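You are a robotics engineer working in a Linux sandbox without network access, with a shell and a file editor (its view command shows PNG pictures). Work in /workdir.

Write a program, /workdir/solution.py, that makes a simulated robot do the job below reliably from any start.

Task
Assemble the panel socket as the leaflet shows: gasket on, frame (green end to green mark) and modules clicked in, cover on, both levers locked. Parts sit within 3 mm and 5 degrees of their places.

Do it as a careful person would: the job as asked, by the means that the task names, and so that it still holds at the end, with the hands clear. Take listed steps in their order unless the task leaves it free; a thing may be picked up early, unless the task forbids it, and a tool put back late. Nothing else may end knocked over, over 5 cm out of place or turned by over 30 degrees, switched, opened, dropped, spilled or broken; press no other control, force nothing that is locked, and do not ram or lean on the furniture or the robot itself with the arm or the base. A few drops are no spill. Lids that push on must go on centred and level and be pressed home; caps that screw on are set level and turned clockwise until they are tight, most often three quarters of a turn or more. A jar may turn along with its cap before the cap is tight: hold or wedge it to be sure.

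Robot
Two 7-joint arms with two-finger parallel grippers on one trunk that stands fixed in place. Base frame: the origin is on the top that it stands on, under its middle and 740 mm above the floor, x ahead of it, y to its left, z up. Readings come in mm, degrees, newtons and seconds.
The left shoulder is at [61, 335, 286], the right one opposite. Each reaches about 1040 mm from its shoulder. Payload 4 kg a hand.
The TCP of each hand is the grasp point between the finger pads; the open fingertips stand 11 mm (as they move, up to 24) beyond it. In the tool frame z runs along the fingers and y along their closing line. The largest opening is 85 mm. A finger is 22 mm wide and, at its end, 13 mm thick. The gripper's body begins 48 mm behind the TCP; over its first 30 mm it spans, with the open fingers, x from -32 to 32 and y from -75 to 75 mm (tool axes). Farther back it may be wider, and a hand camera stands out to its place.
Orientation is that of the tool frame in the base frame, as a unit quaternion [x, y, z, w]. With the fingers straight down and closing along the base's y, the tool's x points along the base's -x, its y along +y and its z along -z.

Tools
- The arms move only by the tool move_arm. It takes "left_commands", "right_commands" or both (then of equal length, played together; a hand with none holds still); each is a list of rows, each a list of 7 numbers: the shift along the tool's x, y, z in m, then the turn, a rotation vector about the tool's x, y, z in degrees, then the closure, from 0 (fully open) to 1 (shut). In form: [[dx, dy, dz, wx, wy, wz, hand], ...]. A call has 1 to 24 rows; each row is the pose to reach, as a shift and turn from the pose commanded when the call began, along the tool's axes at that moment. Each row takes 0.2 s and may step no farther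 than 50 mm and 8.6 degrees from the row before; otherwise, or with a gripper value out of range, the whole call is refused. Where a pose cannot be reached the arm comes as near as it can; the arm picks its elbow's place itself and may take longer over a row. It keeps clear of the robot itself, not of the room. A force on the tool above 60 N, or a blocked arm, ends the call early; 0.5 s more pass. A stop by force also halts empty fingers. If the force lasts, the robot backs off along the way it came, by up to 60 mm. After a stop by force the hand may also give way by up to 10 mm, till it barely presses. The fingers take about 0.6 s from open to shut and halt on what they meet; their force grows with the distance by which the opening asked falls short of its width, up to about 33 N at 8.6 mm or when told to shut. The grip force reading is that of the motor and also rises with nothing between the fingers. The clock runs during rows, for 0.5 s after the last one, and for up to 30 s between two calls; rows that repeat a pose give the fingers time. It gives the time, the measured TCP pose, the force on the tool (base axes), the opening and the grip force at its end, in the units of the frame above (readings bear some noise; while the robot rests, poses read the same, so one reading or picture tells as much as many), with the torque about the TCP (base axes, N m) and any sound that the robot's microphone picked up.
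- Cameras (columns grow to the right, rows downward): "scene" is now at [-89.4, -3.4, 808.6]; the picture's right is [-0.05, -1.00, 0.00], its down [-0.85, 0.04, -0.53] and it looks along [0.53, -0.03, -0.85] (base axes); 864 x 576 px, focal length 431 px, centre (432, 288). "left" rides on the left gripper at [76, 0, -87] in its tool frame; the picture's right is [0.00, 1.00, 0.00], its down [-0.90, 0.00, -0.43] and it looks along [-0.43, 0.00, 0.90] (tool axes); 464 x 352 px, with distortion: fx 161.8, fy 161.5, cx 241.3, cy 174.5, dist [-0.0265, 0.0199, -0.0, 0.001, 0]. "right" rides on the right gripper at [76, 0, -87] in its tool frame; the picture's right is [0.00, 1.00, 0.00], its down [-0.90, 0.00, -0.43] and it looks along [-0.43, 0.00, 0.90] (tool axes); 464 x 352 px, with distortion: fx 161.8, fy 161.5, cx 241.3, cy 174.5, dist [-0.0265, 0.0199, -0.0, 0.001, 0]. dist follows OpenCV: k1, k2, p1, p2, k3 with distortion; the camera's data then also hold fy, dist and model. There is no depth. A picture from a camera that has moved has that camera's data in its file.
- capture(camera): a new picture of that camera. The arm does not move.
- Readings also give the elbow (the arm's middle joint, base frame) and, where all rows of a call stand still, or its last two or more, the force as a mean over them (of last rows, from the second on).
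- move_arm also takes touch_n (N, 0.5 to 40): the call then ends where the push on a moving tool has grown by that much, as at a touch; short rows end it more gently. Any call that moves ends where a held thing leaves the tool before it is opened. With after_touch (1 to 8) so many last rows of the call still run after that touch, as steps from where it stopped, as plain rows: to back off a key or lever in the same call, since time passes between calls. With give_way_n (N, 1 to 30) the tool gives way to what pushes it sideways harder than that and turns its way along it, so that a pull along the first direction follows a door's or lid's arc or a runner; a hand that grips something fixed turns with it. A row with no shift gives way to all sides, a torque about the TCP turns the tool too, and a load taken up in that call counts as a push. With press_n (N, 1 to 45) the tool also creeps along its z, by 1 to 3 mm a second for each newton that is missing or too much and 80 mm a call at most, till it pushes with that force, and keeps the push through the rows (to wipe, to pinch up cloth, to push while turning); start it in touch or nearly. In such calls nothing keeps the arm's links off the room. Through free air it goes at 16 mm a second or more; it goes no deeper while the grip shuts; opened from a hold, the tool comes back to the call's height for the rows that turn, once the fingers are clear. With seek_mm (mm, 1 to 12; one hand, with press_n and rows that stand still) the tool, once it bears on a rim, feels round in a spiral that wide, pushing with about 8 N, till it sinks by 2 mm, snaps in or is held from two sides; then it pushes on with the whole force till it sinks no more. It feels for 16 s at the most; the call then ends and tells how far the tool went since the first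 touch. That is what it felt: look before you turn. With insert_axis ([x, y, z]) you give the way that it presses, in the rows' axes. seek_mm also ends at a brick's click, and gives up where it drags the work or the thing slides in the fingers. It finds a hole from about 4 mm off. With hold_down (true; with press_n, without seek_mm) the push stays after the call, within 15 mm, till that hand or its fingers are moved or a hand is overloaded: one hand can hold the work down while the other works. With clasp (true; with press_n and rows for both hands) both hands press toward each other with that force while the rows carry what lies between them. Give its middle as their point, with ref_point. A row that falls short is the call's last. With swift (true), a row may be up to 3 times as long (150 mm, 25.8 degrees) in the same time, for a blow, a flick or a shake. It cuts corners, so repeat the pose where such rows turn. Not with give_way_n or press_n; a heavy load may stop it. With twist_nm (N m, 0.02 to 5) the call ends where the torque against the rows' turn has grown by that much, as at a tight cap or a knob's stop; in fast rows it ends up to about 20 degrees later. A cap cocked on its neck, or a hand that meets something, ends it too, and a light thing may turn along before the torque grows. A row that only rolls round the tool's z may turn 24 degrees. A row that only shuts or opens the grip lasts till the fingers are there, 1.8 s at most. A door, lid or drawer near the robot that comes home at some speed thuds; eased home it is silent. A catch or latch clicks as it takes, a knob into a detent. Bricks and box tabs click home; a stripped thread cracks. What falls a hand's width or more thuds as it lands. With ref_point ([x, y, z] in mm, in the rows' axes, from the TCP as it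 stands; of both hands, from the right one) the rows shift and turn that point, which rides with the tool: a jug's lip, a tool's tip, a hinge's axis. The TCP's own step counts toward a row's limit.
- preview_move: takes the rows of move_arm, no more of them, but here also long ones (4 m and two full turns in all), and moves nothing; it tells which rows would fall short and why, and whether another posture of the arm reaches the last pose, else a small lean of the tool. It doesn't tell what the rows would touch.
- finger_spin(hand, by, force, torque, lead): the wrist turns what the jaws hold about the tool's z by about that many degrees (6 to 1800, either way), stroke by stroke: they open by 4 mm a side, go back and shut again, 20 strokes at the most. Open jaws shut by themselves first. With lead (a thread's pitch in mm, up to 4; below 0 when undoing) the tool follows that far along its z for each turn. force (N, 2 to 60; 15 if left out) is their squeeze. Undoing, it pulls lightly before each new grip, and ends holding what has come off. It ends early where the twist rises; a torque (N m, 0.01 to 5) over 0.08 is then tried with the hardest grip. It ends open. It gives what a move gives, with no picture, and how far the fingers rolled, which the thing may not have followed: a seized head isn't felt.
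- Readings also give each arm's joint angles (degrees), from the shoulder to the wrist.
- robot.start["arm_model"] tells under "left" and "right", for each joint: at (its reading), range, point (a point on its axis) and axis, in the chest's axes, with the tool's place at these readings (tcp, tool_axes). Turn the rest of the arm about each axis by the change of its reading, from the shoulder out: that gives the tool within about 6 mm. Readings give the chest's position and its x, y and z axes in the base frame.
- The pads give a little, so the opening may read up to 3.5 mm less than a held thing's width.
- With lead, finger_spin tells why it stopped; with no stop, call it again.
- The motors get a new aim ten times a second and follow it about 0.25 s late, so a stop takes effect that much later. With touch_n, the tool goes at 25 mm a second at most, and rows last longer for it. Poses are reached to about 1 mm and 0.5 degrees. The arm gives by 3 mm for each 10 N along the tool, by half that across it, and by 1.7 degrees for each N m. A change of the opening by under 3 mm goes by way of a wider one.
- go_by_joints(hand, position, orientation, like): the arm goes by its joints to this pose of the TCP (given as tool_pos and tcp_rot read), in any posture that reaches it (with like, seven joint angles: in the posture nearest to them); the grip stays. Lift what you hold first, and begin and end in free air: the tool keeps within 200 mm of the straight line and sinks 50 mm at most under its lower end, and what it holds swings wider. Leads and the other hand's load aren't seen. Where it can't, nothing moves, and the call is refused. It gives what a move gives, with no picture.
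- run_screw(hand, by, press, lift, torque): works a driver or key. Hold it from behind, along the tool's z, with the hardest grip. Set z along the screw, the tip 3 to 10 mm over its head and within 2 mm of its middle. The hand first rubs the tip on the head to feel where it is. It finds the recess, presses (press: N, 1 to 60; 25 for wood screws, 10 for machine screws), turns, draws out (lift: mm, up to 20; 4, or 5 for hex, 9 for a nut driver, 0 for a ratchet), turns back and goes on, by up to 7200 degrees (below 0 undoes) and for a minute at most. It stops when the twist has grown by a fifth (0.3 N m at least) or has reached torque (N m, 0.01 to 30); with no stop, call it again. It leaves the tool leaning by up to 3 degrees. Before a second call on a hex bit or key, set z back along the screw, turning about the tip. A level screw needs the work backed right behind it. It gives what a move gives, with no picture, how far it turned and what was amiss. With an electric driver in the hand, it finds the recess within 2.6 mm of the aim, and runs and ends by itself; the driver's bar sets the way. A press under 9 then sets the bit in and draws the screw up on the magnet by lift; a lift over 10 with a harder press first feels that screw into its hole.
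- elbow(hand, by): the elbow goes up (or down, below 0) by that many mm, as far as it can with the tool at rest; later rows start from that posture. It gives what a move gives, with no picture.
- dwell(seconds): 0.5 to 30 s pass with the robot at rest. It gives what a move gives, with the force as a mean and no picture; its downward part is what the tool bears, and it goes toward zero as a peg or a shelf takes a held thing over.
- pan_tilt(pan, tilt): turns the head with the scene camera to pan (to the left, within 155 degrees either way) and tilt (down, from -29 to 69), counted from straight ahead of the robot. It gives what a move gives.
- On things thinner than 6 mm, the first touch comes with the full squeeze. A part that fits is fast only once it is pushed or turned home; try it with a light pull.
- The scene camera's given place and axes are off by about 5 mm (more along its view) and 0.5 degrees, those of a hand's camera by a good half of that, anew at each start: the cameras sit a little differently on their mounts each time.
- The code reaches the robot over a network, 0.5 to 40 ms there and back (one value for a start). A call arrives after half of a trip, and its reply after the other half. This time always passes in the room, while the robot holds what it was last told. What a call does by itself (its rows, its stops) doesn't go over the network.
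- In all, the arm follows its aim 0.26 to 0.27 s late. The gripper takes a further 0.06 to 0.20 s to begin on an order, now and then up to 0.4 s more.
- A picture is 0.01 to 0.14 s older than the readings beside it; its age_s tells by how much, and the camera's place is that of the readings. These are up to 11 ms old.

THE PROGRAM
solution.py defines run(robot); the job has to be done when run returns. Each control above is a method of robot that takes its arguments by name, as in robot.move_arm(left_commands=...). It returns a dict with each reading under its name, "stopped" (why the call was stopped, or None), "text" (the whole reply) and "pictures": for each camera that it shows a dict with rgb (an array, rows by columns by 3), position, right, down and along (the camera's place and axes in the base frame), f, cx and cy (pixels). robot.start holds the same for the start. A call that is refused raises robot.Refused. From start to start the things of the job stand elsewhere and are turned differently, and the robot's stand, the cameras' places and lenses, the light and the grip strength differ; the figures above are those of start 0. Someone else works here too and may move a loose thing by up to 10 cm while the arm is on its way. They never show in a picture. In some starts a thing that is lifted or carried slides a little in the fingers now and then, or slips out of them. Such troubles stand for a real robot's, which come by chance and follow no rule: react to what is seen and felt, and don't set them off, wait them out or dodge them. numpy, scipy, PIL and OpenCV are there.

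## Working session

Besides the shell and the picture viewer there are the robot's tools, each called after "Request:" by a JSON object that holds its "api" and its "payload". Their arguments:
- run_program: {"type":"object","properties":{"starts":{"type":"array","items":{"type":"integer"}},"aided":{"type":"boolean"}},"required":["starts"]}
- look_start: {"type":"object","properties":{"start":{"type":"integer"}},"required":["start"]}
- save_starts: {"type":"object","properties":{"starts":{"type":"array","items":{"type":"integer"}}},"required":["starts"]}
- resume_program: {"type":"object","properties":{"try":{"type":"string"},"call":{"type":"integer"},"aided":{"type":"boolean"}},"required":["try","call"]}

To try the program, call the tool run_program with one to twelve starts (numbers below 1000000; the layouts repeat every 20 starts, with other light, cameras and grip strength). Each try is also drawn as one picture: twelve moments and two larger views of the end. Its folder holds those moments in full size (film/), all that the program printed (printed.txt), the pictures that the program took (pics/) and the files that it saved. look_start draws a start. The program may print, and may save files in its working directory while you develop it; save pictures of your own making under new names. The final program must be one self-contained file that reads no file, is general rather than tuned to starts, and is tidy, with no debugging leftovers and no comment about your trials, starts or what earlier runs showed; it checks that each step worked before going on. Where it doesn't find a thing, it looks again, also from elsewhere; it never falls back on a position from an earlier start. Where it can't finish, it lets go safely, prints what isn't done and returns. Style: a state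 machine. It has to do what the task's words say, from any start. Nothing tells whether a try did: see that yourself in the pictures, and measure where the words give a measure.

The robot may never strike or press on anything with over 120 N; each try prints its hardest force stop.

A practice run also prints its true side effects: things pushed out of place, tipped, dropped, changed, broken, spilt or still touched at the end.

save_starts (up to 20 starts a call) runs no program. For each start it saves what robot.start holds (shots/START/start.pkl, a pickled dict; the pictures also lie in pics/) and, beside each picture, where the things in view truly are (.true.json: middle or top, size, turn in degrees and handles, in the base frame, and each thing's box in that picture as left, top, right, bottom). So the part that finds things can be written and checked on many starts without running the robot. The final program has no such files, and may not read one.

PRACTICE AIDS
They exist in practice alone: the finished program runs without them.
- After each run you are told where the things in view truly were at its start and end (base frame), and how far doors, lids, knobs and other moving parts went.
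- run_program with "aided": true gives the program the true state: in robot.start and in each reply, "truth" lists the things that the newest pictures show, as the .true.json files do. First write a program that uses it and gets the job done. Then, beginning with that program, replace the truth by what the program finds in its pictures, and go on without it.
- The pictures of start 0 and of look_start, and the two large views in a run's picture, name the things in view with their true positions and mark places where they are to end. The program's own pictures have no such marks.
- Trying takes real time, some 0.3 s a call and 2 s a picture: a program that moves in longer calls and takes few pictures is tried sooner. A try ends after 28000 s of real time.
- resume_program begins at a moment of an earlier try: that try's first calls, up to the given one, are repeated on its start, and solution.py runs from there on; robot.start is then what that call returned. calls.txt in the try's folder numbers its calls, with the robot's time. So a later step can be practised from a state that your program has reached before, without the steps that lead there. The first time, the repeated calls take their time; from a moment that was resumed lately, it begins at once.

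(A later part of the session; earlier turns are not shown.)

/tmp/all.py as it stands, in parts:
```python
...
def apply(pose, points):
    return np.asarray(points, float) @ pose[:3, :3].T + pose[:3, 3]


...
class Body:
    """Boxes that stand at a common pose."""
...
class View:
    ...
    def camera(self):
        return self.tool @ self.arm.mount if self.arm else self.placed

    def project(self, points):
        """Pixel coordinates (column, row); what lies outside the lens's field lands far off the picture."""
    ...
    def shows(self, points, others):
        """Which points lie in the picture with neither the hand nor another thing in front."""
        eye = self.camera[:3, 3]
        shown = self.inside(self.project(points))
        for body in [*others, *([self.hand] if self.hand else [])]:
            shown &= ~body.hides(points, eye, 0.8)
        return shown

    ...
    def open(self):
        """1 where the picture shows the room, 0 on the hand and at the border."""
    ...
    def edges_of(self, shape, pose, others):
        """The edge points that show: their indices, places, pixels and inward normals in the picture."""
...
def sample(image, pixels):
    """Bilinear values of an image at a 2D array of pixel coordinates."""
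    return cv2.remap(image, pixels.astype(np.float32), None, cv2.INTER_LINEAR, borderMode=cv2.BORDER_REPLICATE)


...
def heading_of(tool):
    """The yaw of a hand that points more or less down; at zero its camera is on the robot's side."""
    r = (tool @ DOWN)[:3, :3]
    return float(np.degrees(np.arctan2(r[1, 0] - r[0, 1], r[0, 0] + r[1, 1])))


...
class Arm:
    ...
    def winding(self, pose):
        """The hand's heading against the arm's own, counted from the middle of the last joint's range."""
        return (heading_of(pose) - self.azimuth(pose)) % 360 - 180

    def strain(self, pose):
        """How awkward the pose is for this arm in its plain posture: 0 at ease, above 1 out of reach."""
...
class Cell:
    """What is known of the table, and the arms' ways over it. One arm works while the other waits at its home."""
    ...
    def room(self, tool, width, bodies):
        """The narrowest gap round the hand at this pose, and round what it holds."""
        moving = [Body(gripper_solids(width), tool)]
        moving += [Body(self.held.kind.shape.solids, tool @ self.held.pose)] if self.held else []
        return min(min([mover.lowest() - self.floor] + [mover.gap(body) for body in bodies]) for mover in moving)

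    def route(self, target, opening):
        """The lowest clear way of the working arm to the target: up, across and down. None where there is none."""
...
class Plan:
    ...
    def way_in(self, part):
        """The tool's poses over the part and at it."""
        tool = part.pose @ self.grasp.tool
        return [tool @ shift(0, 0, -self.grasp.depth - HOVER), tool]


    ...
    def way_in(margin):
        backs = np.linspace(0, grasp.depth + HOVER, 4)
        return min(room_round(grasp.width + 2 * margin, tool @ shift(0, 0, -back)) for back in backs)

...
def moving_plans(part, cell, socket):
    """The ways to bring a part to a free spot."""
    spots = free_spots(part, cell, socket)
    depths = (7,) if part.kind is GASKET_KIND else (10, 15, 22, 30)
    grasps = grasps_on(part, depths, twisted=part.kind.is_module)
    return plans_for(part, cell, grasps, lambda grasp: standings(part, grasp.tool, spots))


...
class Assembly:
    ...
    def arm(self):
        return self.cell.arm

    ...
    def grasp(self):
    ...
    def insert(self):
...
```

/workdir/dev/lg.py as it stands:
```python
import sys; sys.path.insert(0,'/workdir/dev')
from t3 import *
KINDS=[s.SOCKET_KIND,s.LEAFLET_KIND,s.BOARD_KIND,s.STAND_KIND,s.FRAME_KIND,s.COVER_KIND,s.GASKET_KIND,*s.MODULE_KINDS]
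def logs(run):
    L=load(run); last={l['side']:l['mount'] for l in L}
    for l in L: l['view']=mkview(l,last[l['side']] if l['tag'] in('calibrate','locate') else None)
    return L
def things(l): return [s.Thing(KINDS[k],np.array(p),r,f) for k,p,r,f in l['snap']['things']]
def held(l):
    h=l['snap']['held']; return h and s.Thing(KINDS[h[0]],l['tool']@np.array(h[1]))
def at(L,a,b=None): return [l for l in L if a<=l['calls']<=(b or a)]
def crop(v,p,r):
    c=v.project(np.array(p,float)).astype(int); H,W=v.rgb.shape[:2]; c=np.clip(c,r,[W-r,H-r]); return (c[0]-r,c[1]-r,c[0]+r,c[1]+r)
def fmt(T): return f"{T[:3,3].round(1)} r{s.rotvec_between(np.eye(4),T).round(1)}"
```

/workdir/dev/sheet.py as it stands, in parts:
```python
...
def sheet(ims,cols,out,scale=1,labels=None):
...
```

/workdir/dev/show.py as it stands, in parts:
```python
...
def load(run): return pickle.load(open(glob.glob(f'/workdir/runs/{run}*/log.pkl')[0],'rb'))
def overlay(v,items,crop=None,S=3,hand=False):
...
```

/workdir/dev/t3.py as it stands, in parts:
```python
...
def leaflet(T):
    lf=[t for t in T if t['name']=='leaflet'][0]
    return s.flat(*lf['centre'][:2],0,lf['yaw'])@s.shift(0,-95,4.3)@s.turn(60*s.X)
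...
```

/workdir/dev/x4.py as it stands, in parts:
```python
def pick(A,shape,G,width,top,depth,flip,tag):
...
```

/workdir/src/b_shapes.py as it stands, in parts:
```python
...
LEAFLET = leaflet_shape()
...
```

```bash
cd /workdir; grep -v '^$' runs/021_start19/printed.txt | head -9 | cut -c1-330; grep -h "survey" runs/021_start*/printed.txt | grep -o "lea[^]]*]" | tr '\n' ' '; ls runs/021_start3/film runs/021_start19/film
cat > dev/u5.py <<'E'
import sys; sys.path.insert(0,'/workdir/dev')
from lg import *
L=logs('021_start3'); ims=[]
for l in at(L,253,290): ims.append(l['rgb']); print(l['calls'],l['side'],fmt(l['tool']))
F=sorted(glob.glob('runs/021_start3/film/*'))
ims+=[cv2.resize(cv2.imread(f)[...,::-1],(464,352)) for f in F[9:12]]
sheet(ims,3,'dev/v.png')
E
python3 dev/u5.py
```

```text
[17 34s]     fit locate 0.85 [-0. -0.  0.] r[-0. -0.  0.]
locate: the leaflet isn't found
[19 39s]    recover -> LOCATE 
[32 50s]     fit locate 0.85 [-0. -0.  0.] r[-0. -0. -0.]
locate: the leaflet isn't found
[34 55s]    recover -> LOCATE 
[46 65s]     fit locate 0.86 [-0. -0.  0.] r[-0. -0.  0.]
[46 65s] located [461.6 172.5   0. ] r[-0.  -0.  45.2] [0.46, 0.21]
[65 90s]     fit calibrate 0.76 [3.8 2.2 0. ] r[-0.   0.  -0.2]
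lea0.57[ 28 413] lea0.67[ 99 370] lea0.50[-30 379] lea0.37[206 385] lea0.40[ 72 411] lea0.54[-20 405] lea0.21[ 24 431] lea0.40[-82 409] lea0.44[-42 368] lea0.63[-125  353] lea0.59[ 46 403] lea0.29[-22 402] runs/021_start19/film:
00_0s.png
01_28s.png
02_57s.png
03_88s.png
04_117s.png
05_171s.png
06_242s.png
07_334s.png
08_419s.png
09_520s.png
10_731s.png
11_806s.png

runs/021_start3/film:
00_0s.png
01_18s.png
02_43s.png
03_62s.png
04_90s.png
05_150s.png
06_201s.png
07_248s.png
08_308s.png
09_362s.png
10_455s.png
11_543s.png
256 right [609.2 -46.9  91.2] r[-127.4 -127.     0.2]
260 right [586.3 -58.8  91.3] r[ 46.6 173.7   0.4]
264 right [ 589.3 -137.2   91.5] r[-173.6  -46.6    0.2]
271 left [654.6 104.1  91.2] r[155.7 -90.3  -0.2]
279 right [ 541.3 -138.    90.6] r[ 46.8 173.8   0. ]
287 left [542.5 134.4  91.6] r[  46.1 -174.    -0. ]
```

View /workdir/dev/v.png

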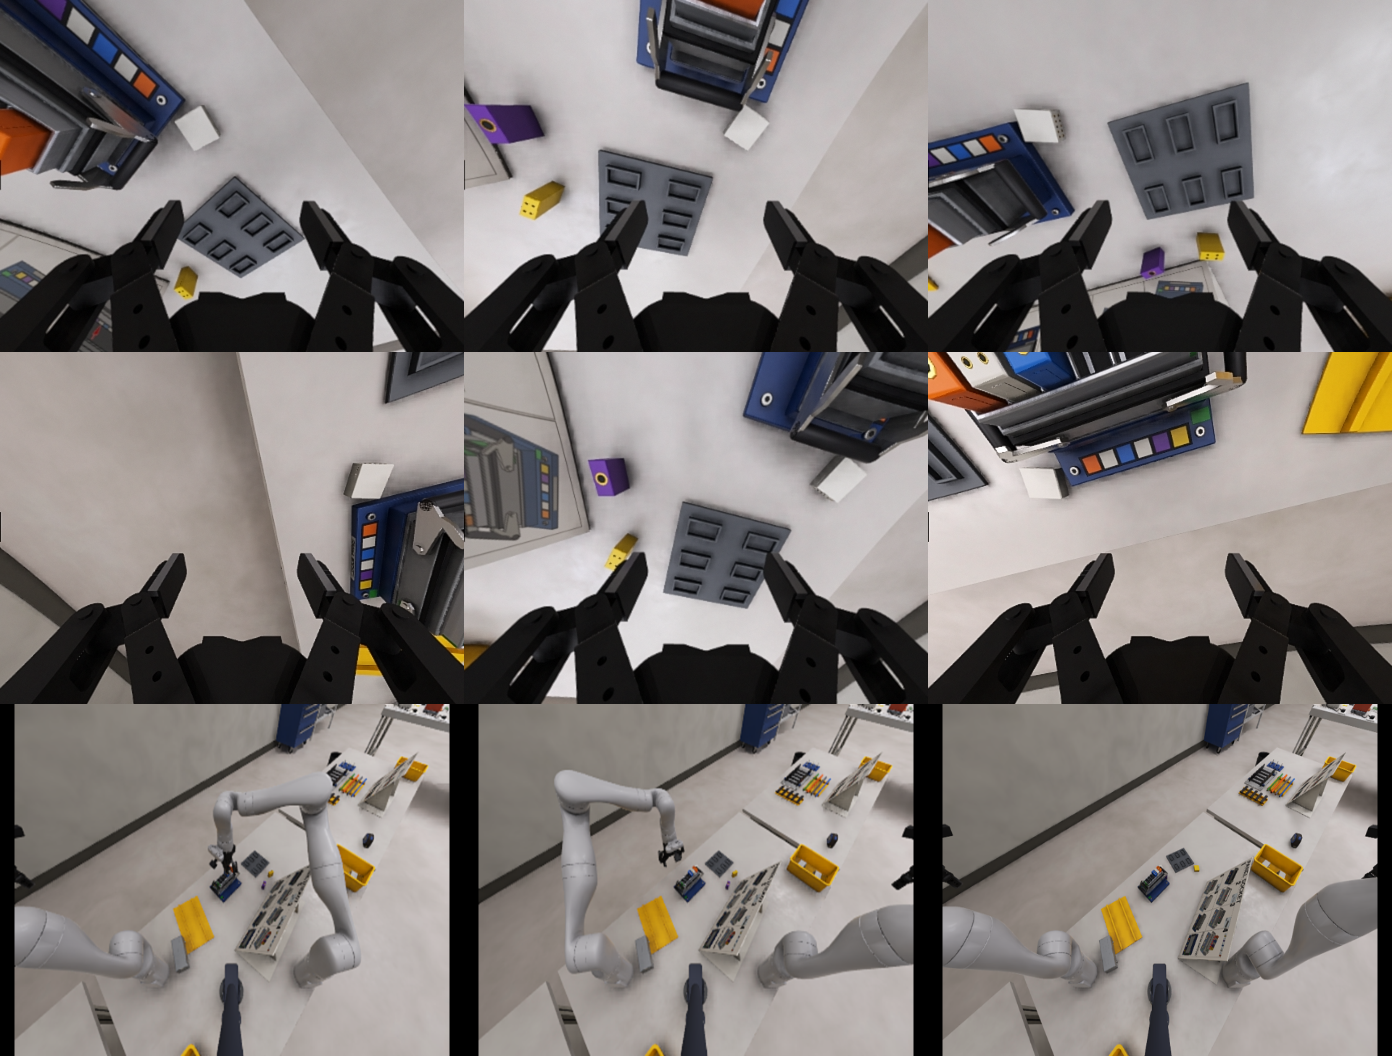

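```bash
cd /workdir; cat > dev/u6.py <<'E'
import sys; sys.path.insert(0,'/workdir/dev')
from lg import *
ims=[]
for st in (19,14):
    L=logs(f'021_start{st}'); T=leaflet(TR.things(st))
    E=[t for t in things([l for l in L if l['tag']=='look'][0]) if t.kind is s.LEAFLET_KIND][0].pose
    V=[l for l in L if l['tag']=='locate'][-3:]+[l for l in L if l['tag']=='survey']
    V.sort(key=lambda l:-l['view'].shows(s.apply(T,s.LEAFLET.point),[]).mean())
    for l in V[:3]:
        v=l['view']; im=overlay(v,[(s.LEAFLET,T)],None,S=1)
        for q in v.edges_of(s.LEAFLET,E,[])[2]: cv2.circle(im,tuple(q.round().astype(int).tolist()),1,(0,200,0),-1)
        ims.append(cv2.resize(im,(600,int(600*im.shape[0]/im.shape[1])),interpolation=cv2.INTER_CUBIC))
sheet(ims,3,'dev/v.png')
E
python3 dev/u6.py; sed -n '286,294p' runs/021_start3/calls.txt; ls runs/021_start3/pics | tail -5
```

```text
286 424.9 s dwell
287 424.9 s capture
288 454.9 s preview_move
289 459.9 s move_arm
290 460.4 s preview_move
291 464.6 s move_arm
292 465.6 s dwell
293 466.9 s move_arm
294 467.5 s preview_move
305_left.png
314_right.json
314_right.png
323_left.json
323_left.png
```

View /workdir/dev/v.png

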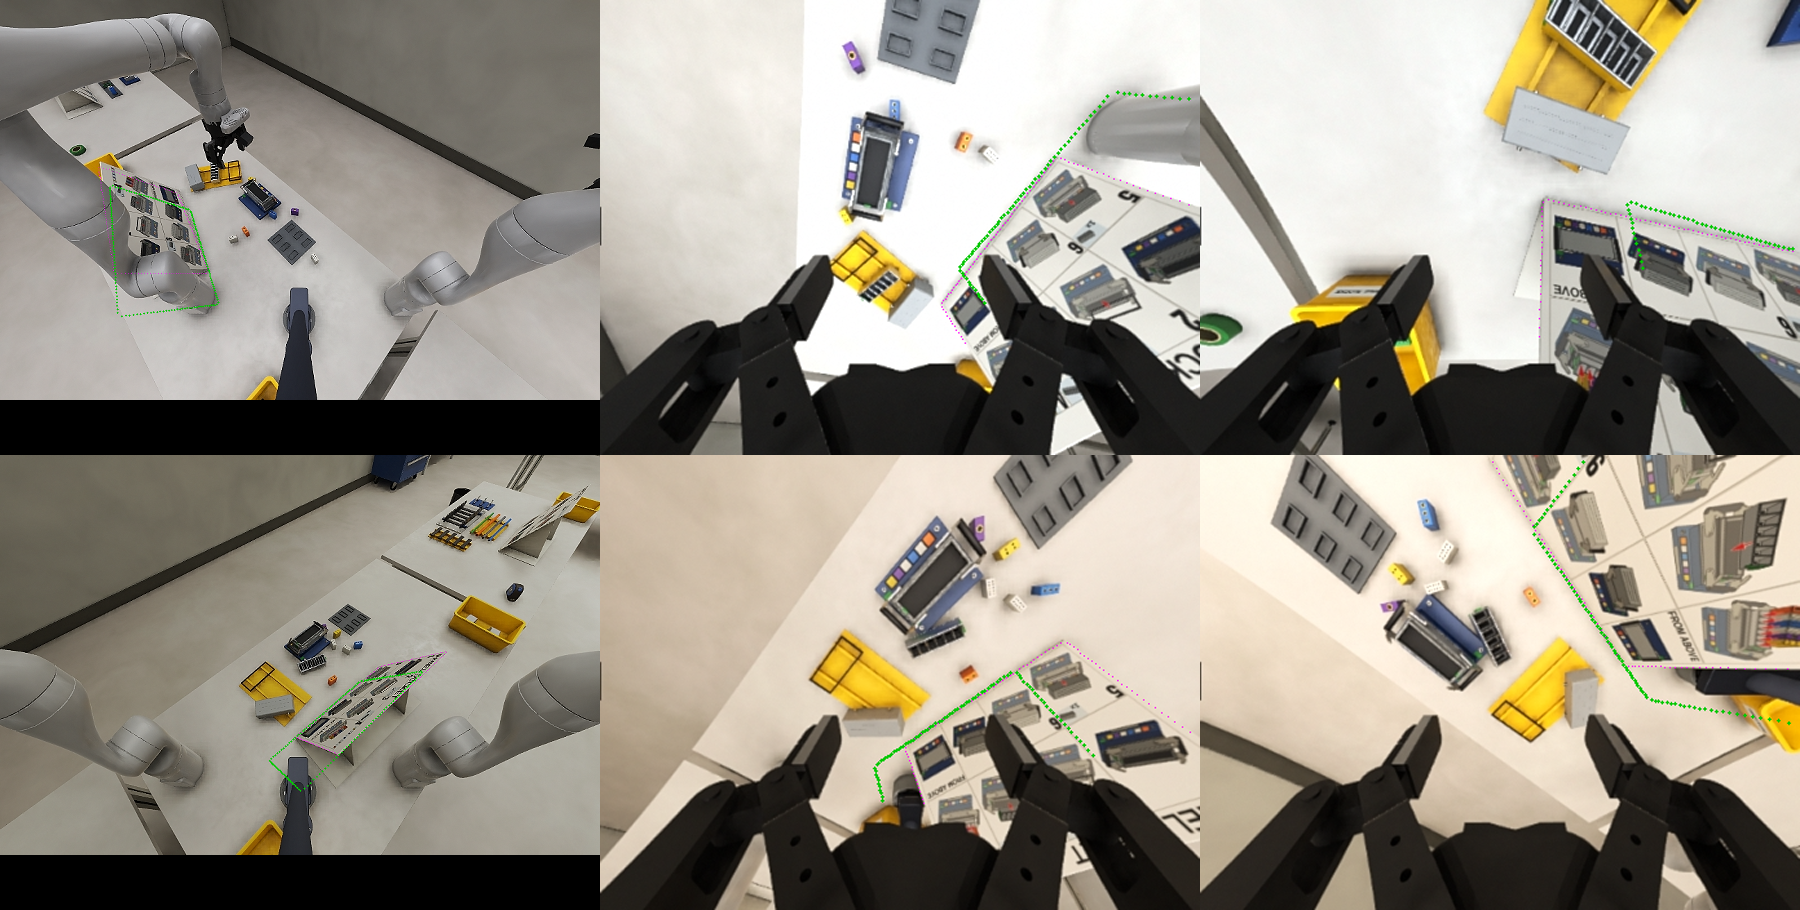

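```bash
cd /workdir; cat dev/p1.py | head -30; cat > dev/u7.py <<'E'
import sys; sys.path.insert(0,'/workdir/dev')
from lg import *
ims=[]
for st in (19,14,0,4):
    L=logs(f'021_start{st}'); T=leaflet(TR.things(st))
    g=np.dstack(np.meshgrid(np.arange(-230,230),np.arange(310,-15,-1),[0])).astype(float); P=s.apply(T,g)
    acc=np.zeros(g.shape); W=np.zeros(g.shape[:2])
    for l in L:
        if l['tag'] in('survey','locate') and l['side']:
            v=l['view']; px=v.project(P); w=s.sample(v.open,px)*(300/np.linalg.norm(P-v.camera[:3,3],axis=2))**8
            acc+=w[...,None]*s.sample(v.rgb,px); W+=w
    ims.append(acc/(W[...,None]+1e-6))
sheet(ims,2,'dev/v.png',2)
E
python3 dev/u7.py
```

```text
import sys,time,types; sys.path.insert(0,'dev')
from t3 import *
def cell_of(st):
    start=pickle.load(open(f'/workdir/shots/{st}/start.pkl','rb')); robot=types.SimpleNamespace(start=start)
    c=s.Cell(robot); c.floor=0
    for a in c.arms: a.aim=a.home
    x,y,a=TR.socket(st); S=s.flat(x,y,0,a); T=TR.things(st)
    c.things=[s.Thing(s.SOCKET_KIND,S),s.Thing(s.LEAFLET_KIND,leaflet(T))]
    for t in T:
        k=kind_of(t['name'])
        if not k: continue
        pose=s.flat(*t['centre'],t['yaw'])@s.shift(-k.shape.middle)
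        if t['tilt']>45: pose=s.flat(*t['centre'][:2],0,t['yaw'])@k.rests[1]
        elif t['tilt']:
            opts=[s.flat(*t['centre'],t['yaw'])@s.turn(s.apply(s.turn(d*s.Z),t['tilt']*s.X))@s.shift(-k.shape.middle) for d in range(0,360,10)]
            fixed=[th.body for th in c.things[:1]]+[s.Body(kind_of(u['name']).shape.solids,s.flat(*u['centre'][:2],0,u['yaw'])) for u in T if u['name'] in('module stand','ribbed parts board')]
            pose=max(opts,key=lambda p:min([s.Body(k.shape.solids,p).lowest()]+[s.Body(k.shape.solids,p).gap(b) for b in fixed]))
        c.things.append(s.Thing(k,pose))
    return c,S
if __name__=='__main__':
  for st in map(int,sys.argv[1].split(',')):
    c,S=cell_of(st); K={k.colour[0]:k for k in s.MODULE_KINDS}; out=[]; t0=time.time()
    for step in s.steps_for(S,[K[x] for x in 'owbwpy']):
        part=[t for t in c.things if t.kind is step.kind and not t.fitted][0]
        P=s.fitting_plans(part,step,c); tag=''
        if not P: P=s.moving_plans(part,c,c.things[0]); tag='MOVE'
        if P:
            q=P[0]; ln=180-s.tilt_of(part.pose@q.grasp.tool)
            if tag or q.cost>2.6: out.append(f'{step.kind.name[:3]}:{tag} {q.arm.side[0]} c{q.cost:.1f} g{q.grasp.cost:.1f} p{q.pick.cost:.1f} w{q.grasp.width:.0f} l{ln:.0f} s{np.linalg.norm(q.pick.slide):.0f}'+(f' up{q.goal[2,2]:.0f}' if tag else ''))
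        else: out.append(step.kind.name[:3]+':NONE')
```

View /workdir/dev/v.png

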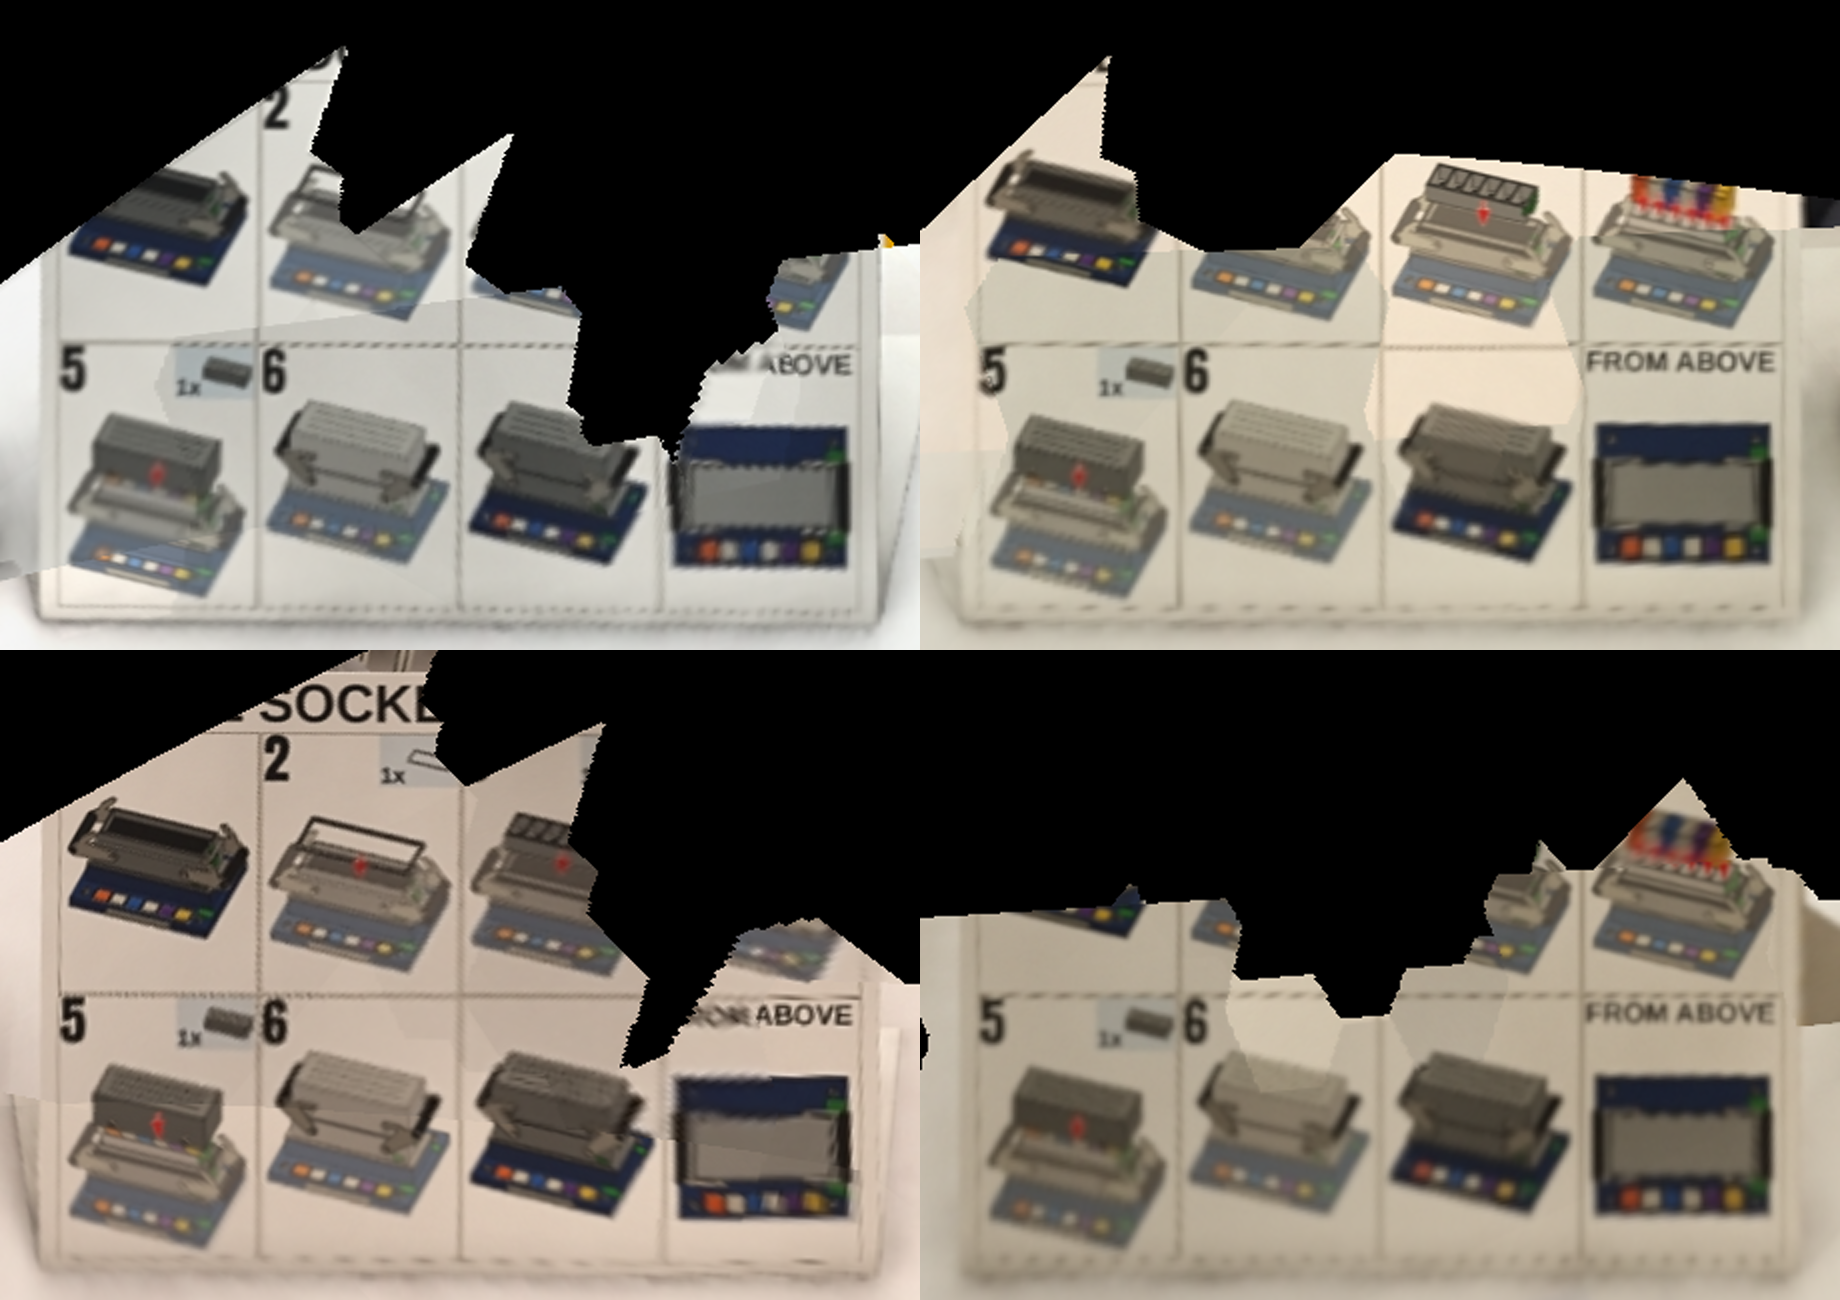

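```bash
cd /workdir; cat >> dev/lg.py <<'E'
import types
def cell_from(l,st):
    start=pickle.load(open(f'/workdir/shots/{st%20}/start.pkl','rb')); c=s.Cell(types.SimpleNamespace(start=start)); d=l['snap']
    c.things=things(l); c.floor=d['floor']; c.arm=c.arms[d['arm']]
    for a,(aim,mount,op) in zip(c.arms,d['arms']): a.aim,a.mount,a.opening,a.width=np.array(aim),np.array(mount),op,op; a.pose=a.aim
    return c
E
cat > dev/u8.py <<'E'
import sys; sys.path.insert(0,'/workdir/dev')
from lg import *
L=logs('021_start3'); l=at(L,287)[0]; c=cell_from(l,3); part=c.things[l['snap']['part']]
print(fmt(part.pose))
P=s.moving_plans(part,c,c.things[0])
LF=s.Body(s.LEAFLET.solids,leaflet(TR.things(3)))
for q in P[:2]:
    print(q.arm.side,q.cost,q.grasp.width,q.pick.opening,fmt(q.way_in(part)[0]))
    c.arm=q.arm; q.arm.aim=q.arm.home
    R=c.route(q.way_in(part)[0],q.pick.opening)
    for p in R: print(p[:3,3].round(),p[:3,2].round(2),round(s.heading_of(p)),round(c.room(p,85,[LF])),round(q.arm.strain(p),2),round(q.arm.winding(p)))
    break
E
python3 dev/u8.py; grep -a "^\[291\|^\[288\|^\[29[0-3]" runs/021_start3/printed.txt | cut -c1-250; python3 -c "
import json;print(json.load(open('runs/021_start3/pics/323_left.json')))" | cut -c1-300
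```

```text
[574.  -16.8   7.5] r[-89.1  54.   89. ]
right 7.313572260318787 30.0 46.0 [582.7 -33.4  61.6] r[ -79.3 -130.8  -21.2]
[ 229. -693.  380.] [-0. -0. -1.] -155 260 0.0 90
[ 246. -661.  370.] [ 0.  0. -1.] -151 225 0.0 91
[ 263. -630.  361.] [ 0.  0. -1.] -146 200 0.0 92
[ 280. -598.  351.] [ 0.1  0.1 -1. ] -142 176 0.0 93
[ 296. -567.  342.] [ 0.1  0.1 -1. ] -137 152 0.0 93
[ 313. -536.  332.] [ 0.1  0.1 -1. ] -133 128 0.0 93
[ 330. -504.  323.] [ 0.1  0.1 -1. ] -129 104 0.03 93
[ 347. -473.  313.] [ 0.1  0.1 -1. ] -124 80 0.07 92
[ 364. -441.  304.] [ 0.1  0.2 -1. ] -120 54 0.05 91
[ 381. -410.  294.] [ 0.1  0.2 -1. ] -115 32 0.0 91
[ 397. -379.  284.] [ 0.1  0.2 -1. ] -111 11 0.0 90
[ 414. -347.  275.] [ 0.1  0.3 -1. ] -107 11 0.0 90
[ 431. -316.  265.] [ 0.1  0.3 -1. ] -102 33 0.0 90
[ 448. -285.  256.] [ 0.   0.3 -0.9] -98 52 0.0 90
[ 465. -253.  246.] [ 0.   0.3 -0.9] -93 74 0.0 91
[ 482. -222.  237.] [-0.   0.4 -0.9] -89 96 0.0 92
[ 499. -190.  227.] [-0.   0.4 -0.9] -84 119 0.0 93
[ 515. -159.  217.] [-0.1  0.4 -0.9] -80 141 0.0 94
[ 532. -128.  208.] [-0.1  0.4 -0.9] -76 165 0.0 96
[549. -96. 198.] [-0.1  0.4 -0.9] -71 184 0.0 98
[566. -65. 189.] [-0.2  0.4 -0.9] -67 174 0.01 100
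[583. -33. 179.] [-0.2  0.4 -0.9] -62 164 0.2 103
[583. -33. 140.] [-0.2  0.4 -0.9] -62 125 0.09 103
[583. -33. 101.] [-0.2  0.4 -0.9] -62 86 0.05 103
[583. -33.  62.] [-0.2  0.4 -0.9] -62 47 0.05 103
[291 465s]     move_arm  the held thing left the tool; the commanded pose is now the 
[293 467s]    recover -> CHOOSE 
[293 467s] CHOOSE white module cpu163
{'position': [475.6, 96.6, 179.0], 'right': [-0.4956, 0.8685, 0.0014], 'down': [0.7843, 0.4469, 0.4303], 'along': [0.3731, 0.2144, -0.9027], 'f': 161.8, 'cx': 241.3, 'cy': 174.5, 'fy': 161.5, 'dist': [-0.0265, 0.0199, -0.0, 0.001, 0], 'model': 'radial', 'age_s': 0.135}
```

```bash
cd /workdir; p(){ grep -av '^$' runs/021_start$1/printed.txt | cut -c1-165; }; echo == 14; p 14 | sed -n '/CHOOSE frame/,/isn.t found/p' | grep -v "fit grasp" | head -52; for s in 0 8 15 4 18 2; do echo == $s; p $s | grep -a -B4 -A6 "^[a-z_]*: " | head -13; done; echo == 9; p 9 | grep -a -B3 -m2 "^grasp"
```

```text
== 14
[123 186s] CHOOSE frame cpu84
[131 194s]   look frame 0.70 [59. 80. 17.] tilt28 err[-0.5  1.3 -0.6] tilt28 2
[134 205s]   plan right INSERT cost0.2 g0.0 p0.0 w36.6 open52.6 d12.0 lean28 slide[0. 0. 0.]
[142 215s]     in hand [ 0.1 -0.2  0.1] r[ 0.  -0.1  0.1] w36.6 sup0.77/0.77 err[ 0.3  1.4 -0.2] tilt29
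[143 215s]    preview: right hand would fall short: row 15, 16, 17 (row 15: joint 7 at its end (1 is at the shoulder); short by 2.0 mm and 57.0 degrees; another post
insert: there is no way on with the frame
[144 217s]    recover -> SET_DOWN 
[148 223s]     in hand [ 0.  -0.1 -0.1] r[-0.   0.2  0.2] w36.6 sup0.74/0.74 err[ 0.4  0.7 -0.1] tilt1
[150 227s]     move_arm  the force on the tool changed by as much as was asked; the c
[152 230s]    set_down -> LOOK 
[161 237s]   look frame 0.66 [-275.  225.   11.] tilt0 err[0.6 1.1 0. ] tilt0 2
[162 237s]    preview: right hand would fall short: row 11, 12, 13 (row 11: joint 6, 7 at its end (1 is at the shoulder); short by 14.0 mm and 55.0 degrees; another 
[163 237s]    preview: right hand would fall short: row 11, 12, 13 (row 11: joint 6, 7 at its end (1 is at the shoulder); short by 15.0 mm and 55.0 degrees; another 
[164 237s]    preview: right hand would fall short: row 13, 14, 15 (row 13: joint 7 at its end (1 is at the shoulder); short by 14.0 mm and 56.0 degrees; another pos
[165 237s]    preview: right hand would fall short: row 11, 12, 13 (row 11: joint 6, 7 at its end (1 is at the shoulder); short by 16.0 mm and 55.0 degrees; another 
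[166 237s]    preview: right hand would fall short: row 11, 12, 13 (row 11: joint 6, 7 at its end (1 is at the shoulder); short by 15.0 mm and 55.0 degrees; another 
[167 237s]    preview: right hand would fall short: row 11, 12, 13 (row 11: joint 6, 7 at its end (1 is at the shoulder); short by 14.0 mm and 54.0 degrees; another 
[170 252s]   plan right SET_DOWN cost1.0 g0.0 p0.0 w36.6 open52.6 d10.0 lean0 slide[0. 0. 0.]
[178 262s]     in hand [ 0.2 -0.3  0.2] r[-0. -0. -0.] w36.4 sup0.81/0.81 err[ 1.2  1.3 -0.4] tilt0
[183 266s]     in hand [0.1 0.1 0.2] r[-0.  -0.2 -0. ] w36.4 sup0.79/0.79 err[-0.3  0.8  0.1] tilt0
[185 271s]     move_arm  the force on the tool changed by as much as was asked; the c
[187 274s]    set_down -> LOOK 
[195 280s]   look frame 0.74 [-275.  225.   11.] tilt0 err[-0.3  0.8  0. ] tilt0 2
[196 280s]    preview: right hand would fall short: row 11, 12 (row 11: joint 7 at its end (1 is at the shoulder); short by 3.0 mm and 33.0 degrees; another posture 
[197 280s]    preview: right hand would fall short: row 11, 12 (row 11: joint 7 at its end (1 is at the shoulder); short by 3.0 mm and 33.0 degrees; another posture 
[198 280s]    preview: right hand would fall short: row 12, 13 (row 12: joint 6, 7 at its end (1 is at the shoulder); short by 4.0 mm and 34.0 degrees; another postu
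[199 280s]    preview: right hand would fall short: row 12, 13 (row 12: joint 7 at its end (1 is at the shoulder); short by 4.0 mm and 34.0 degrees; another posture 
[200 280s]    preview: right hand would fall short: row 11, 12 (row 11: joint 7 at its end (1 is at the shoulder); short by 2.0 mm and 32.0 degrees; another posture 
[201 280s]    preview: right hand would fall short: row 11, 12 (row 11: joint 7 at its end (1 is at the shoulder); short by 2.0 mm and 32.0 degrees; another posture 
[204 294s]   plan right SET_DOWN cost0.9 g0.0 p0.0 w36.6 open52.6 d20.5 lean0 slide[0. 0. 0.]
grasp: the fingers met something beside the part
[209 302s]    recover -> CHOOSE 
[209 302s] CHOOSE frame cpu121
[217 309s]   look frame 0.76 [-275.  225.   11.] tilt0 err[-0.2  0.8  0. ] tilt0 2
[218 309s]    preview: right hand would fall short: row 11, 12 (row 11: joint 7 at its end (1 is at the shoulder); short by 3.0 mm and 33.0 degrees; another posture 
[219 309s]    preview: right hand would fall short: row 11, 12 (row 11: joint 7 at its end (1 is at the shoulder); short by 4.0 mm and 33.0 degrees; another posture 
[220 309s]    preview: right hand would fall short: row 12, 13 (row 12: joint 7 at its end (1 is at the shoulder); short by 3.0 mm and 35.0 degrees; another posture 
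[221 309s]    preview: right hand would fall short: row 12, 13 (row 12: joint 6, 7 at its end (1 is at the shoulder); short by 4.0 mm and 35.0 degrees; another postu
[222 309s]    preview: right hand would fall short: row 11, 12 (row 11: joint 7 at its end (1 is at the shoulder); short by 2.0 mm and 32.0 degrees; another posture 
[223 309s]    preview: right hand would fall short: row 11, 12 (row 11: joint 7 at its end (1 is at the shoulder); short by 2.0 mm and 32.0 degrees; another posture 
[225 321s]   plan right SET_DOWN cost0.9 g0.0 p0.0 w36.6 open52.6 d20.5 lean0 slide[0. 0. 0.]
[234 333s]     in hand [ 0.2 -0.2  0.3] r[-0.1 -0.4 -0.2] w36.7 sup0.75/0.75 err[-0.5  0.6 -0.7] tilt0
[238 336s]     in hand [-0.1  0.1  0.1] r[ 0.  -0.2  0. ] w36.7 sup0.72/0.72 err[ 0.   0.8 -0.1] tilt1
[240 340s]     move_arm  the force on the tool changed by as much as was asked; the c
[242 343s]    set_down -> LOOK 
[250 349s]   look frame 0.75 [-275.  224.   11.] tilt0 err[-0.4  1.2  0. ] tilt0 2
[251 349s]    preview: right hand would fall short: row 11, 12 (row 11: joint 7 at its end (1 is at the shoulder); short by 3.0 mm and 34.0 degrees; another posture 
[252 349s]    preview: right hand would fall short: row 11, 12 (row 11: joint 7 at its end (1 is at the shoulder); short by 3.0 mm and 33.0 degrees; another posture 
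[253 349s]    preview: right hand would fall short: row 12, 13 (row 12: joint 6, 7 at its end (1 is at the shoulder); short by 4.0 mm and 35.0 degrees; another postu
[254 349s]    preview: right hand would fall short: row 12, 13 (row 12: joint 7 at its end (1 is at the shoulder); short by 3.0 mm and 35.0 degrees; another posture 
[255 349s]    preview: right hand would fall short: row 11, 12 (row 11: joint 6, 7 at its end (1 is at the shoulder); short by 2.0 mm and 32.0 degrees; another postu
[256 349s]    preview: right hand would fall short: row 11, 12 (row 11: joint 7 at its end (1 is at the shoulder); short by 2.0 mm and 32.0 degrees; another posture 
== 0
[208 294s] CHOOSE white module cpu96
[218 304s]   look white module 0.82 [-200.  -80.   17.] tilt0 err[-0.5  0.1  0. ] tilt0 2
[221 312s]   plan left INSERT cost0.2 g0.0 p0.0 w15.0 open31.0 d11.0 lean0 slide[0. 0. 0.]
[223 313s]     fit grasp 0.87 [ 0.1 -0.1 -0. ] r[ 0.  -0.  -0.1]
grasp: the fingers met something beside the part
[226 319s]    recover -> CHOOSE 
[226 319s] CHOOSE white module cpu103
[236 328s]   look white module 0.78 [-200.  -80.   17.] tilt0 err[-0.6  0.3 -0. ] tilt0 2
[239 336s]   plan left INSERT cost0.2 g0.0 p0.0 w15.0 open31.0 d11.0 lean0 slide[0. 0. 0.]
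[241 337s]     fit grasp 0.84 [-0.2 -0.3 -0. ] r[-0.  -0.  -0.1]
[248 346s]     in hand [-1.  0.  0.] r[ 0.  -1.1 -0. ] w14.2 sup0.78/0.78 err[-0.2  0.7  0.3] tilt0
== 8
[239 353s] CHOOSE blue module cpu117
[247 361s]   look blue module 0.68 [-54. 121.  17.] tilt0 err[-0.1 -0.  -0. ] tilt0 2
[250 367s]   plan right INSERT cost0.1 g0.1 p0.0 w30.0 open46.0 d11.0 lean0 slide[0. 0. 0.]
[252 368s]     fit grasp 0.85 [ 0.6 -0.1 -0. ] r[ 0.   0.  -0.6]
grasp: the fingers met something beside the part
[255 374s]    recover -> CHOOSE 
[255 374s] CHOOSE blue module cpu122
[265 383s]   look blue module 0.64 [-54. 121.  17.] tilt0 err[0.1 0.3 0. ] tilt0 2
[267 389s]   plan right INSERT cost0.1 g0.1 p0.0 w30.0 open46.0 d11.0 lean0 slide[0. 0. 0.]
[269 390s]     fit grasp 0.84 [ 0.1 -0.  -0. ] r[-0.   0.   2.2]
[280 404s]     in hand [-1.   0.1 -0. ] r[ 0.   0.3 -0. ] w29.7 sup0.71/0.71 err[-0.5 -0.4 -0.7] tilt0
== 15
[85 138s]   plan right INSERT cost0.9 g0.6 p0.0 w52.0 open68.0 d7.0 lean0 slide[0. 0. 0.]
[87 139s]     fit grasp 0.84 [ 0.2  0.2 -0. ] r[-0.   0.   0.1]
[92 147s]     in hand [-0.  0. -0.] r[-0.1 -0.9  0.1] w51.8 sup0.84/0.84 err[ 0.4 -0.   0.1] tilt0
[93 147s]    preview: right hand would fall short: row 12, 13 (row 12: joint 7 at its end (1 is at the shoulder); short by 4.0 mm and 66.0 degrees; another posture o
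insert: there is no way on with the gasket
[95 155s]     move_arm  the force on the tool changed by as much as was asked; the c
[98 159s]    recover -> CHOOSE 
[98 159s] CHOOSE gasket cpu86
[107 167s]   look gasket 0.89 [278.  -1.  16.] tilt0 err[-0.   0.2 -0.5] tilt0 2
[108 167s]    preview: right hand would fall short: row 10, 11, 12 (row 10: joint 7 at its end (1 is at the shoulder); short by 13.0 mm and 58.0 degrees; another pos
[109 167s]    preview: right hand would fall short: row 10, 11, 12 (row 10: joint 7 at its end (1 is at the shoulder); short by 11.0 mm and 57.0 degrees; another pos
== 4
== 18
== 2
[84 138s]   plan right INSERT cost0.9 g0.6 p0.0 w52.0 open68.0 d7.0 lean0 slide[0. 0. 0.]
[86 139s]     fit grasp 0.87 [ 0.1  0.1 -0. ] r[0. 0. 0.]
[91 147s]     in hand [ 0.  -0.   0.8] r[-0.  -0.4 -0.1] w51.8 sup0.87/0.87 err[ 0.1  0.4 -0.4] tilt0
[93 150s]     move_arm  the held thing left the tool; the commanded pose is now the 
insert: the right arm was stopped on its way
[96 153s]    recover -> CHOOSE 
[96 153s] CHOOSE gasket cpu76
look: the gasket is no longer where it was
[110 173s]    recover -> CHOOSE 
[110 173s] CHOOSE gasket cpu82
search: the gasket isn't found
[146 219s]    recover -> CHOOSE 
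[146 219s] CHOOSE gasket cpu93
== 9
[130 192s]   plan right INSERT cost2.1 g1.0 p1.0 w36.6 open47.6 d8.0 lean0 slide[0. 0. 0.]
[132 194s]     fit grasp 0.74 [-0.8  0.   0. ] r[0.  0.  0.2]
[133 196s]     move_arm  the force on the tool changed by as much as was asked; the c
grasp: the fingers met something beside the part
--
[145 218s]   plan right INSERT cost1.5 g1.0 p0.4 w36.6 open52.6 d8.0 lean0 slide[0. 0. 0.]
[147 219s]     fit grasp 0.66 [-0.3  0.8  0. ] r[ 0.  -0.   0.2]
[148 221s]     move_arm  the force on the tool changed by as much as was asked; the c
grasp: the fingers met something beside the part
```

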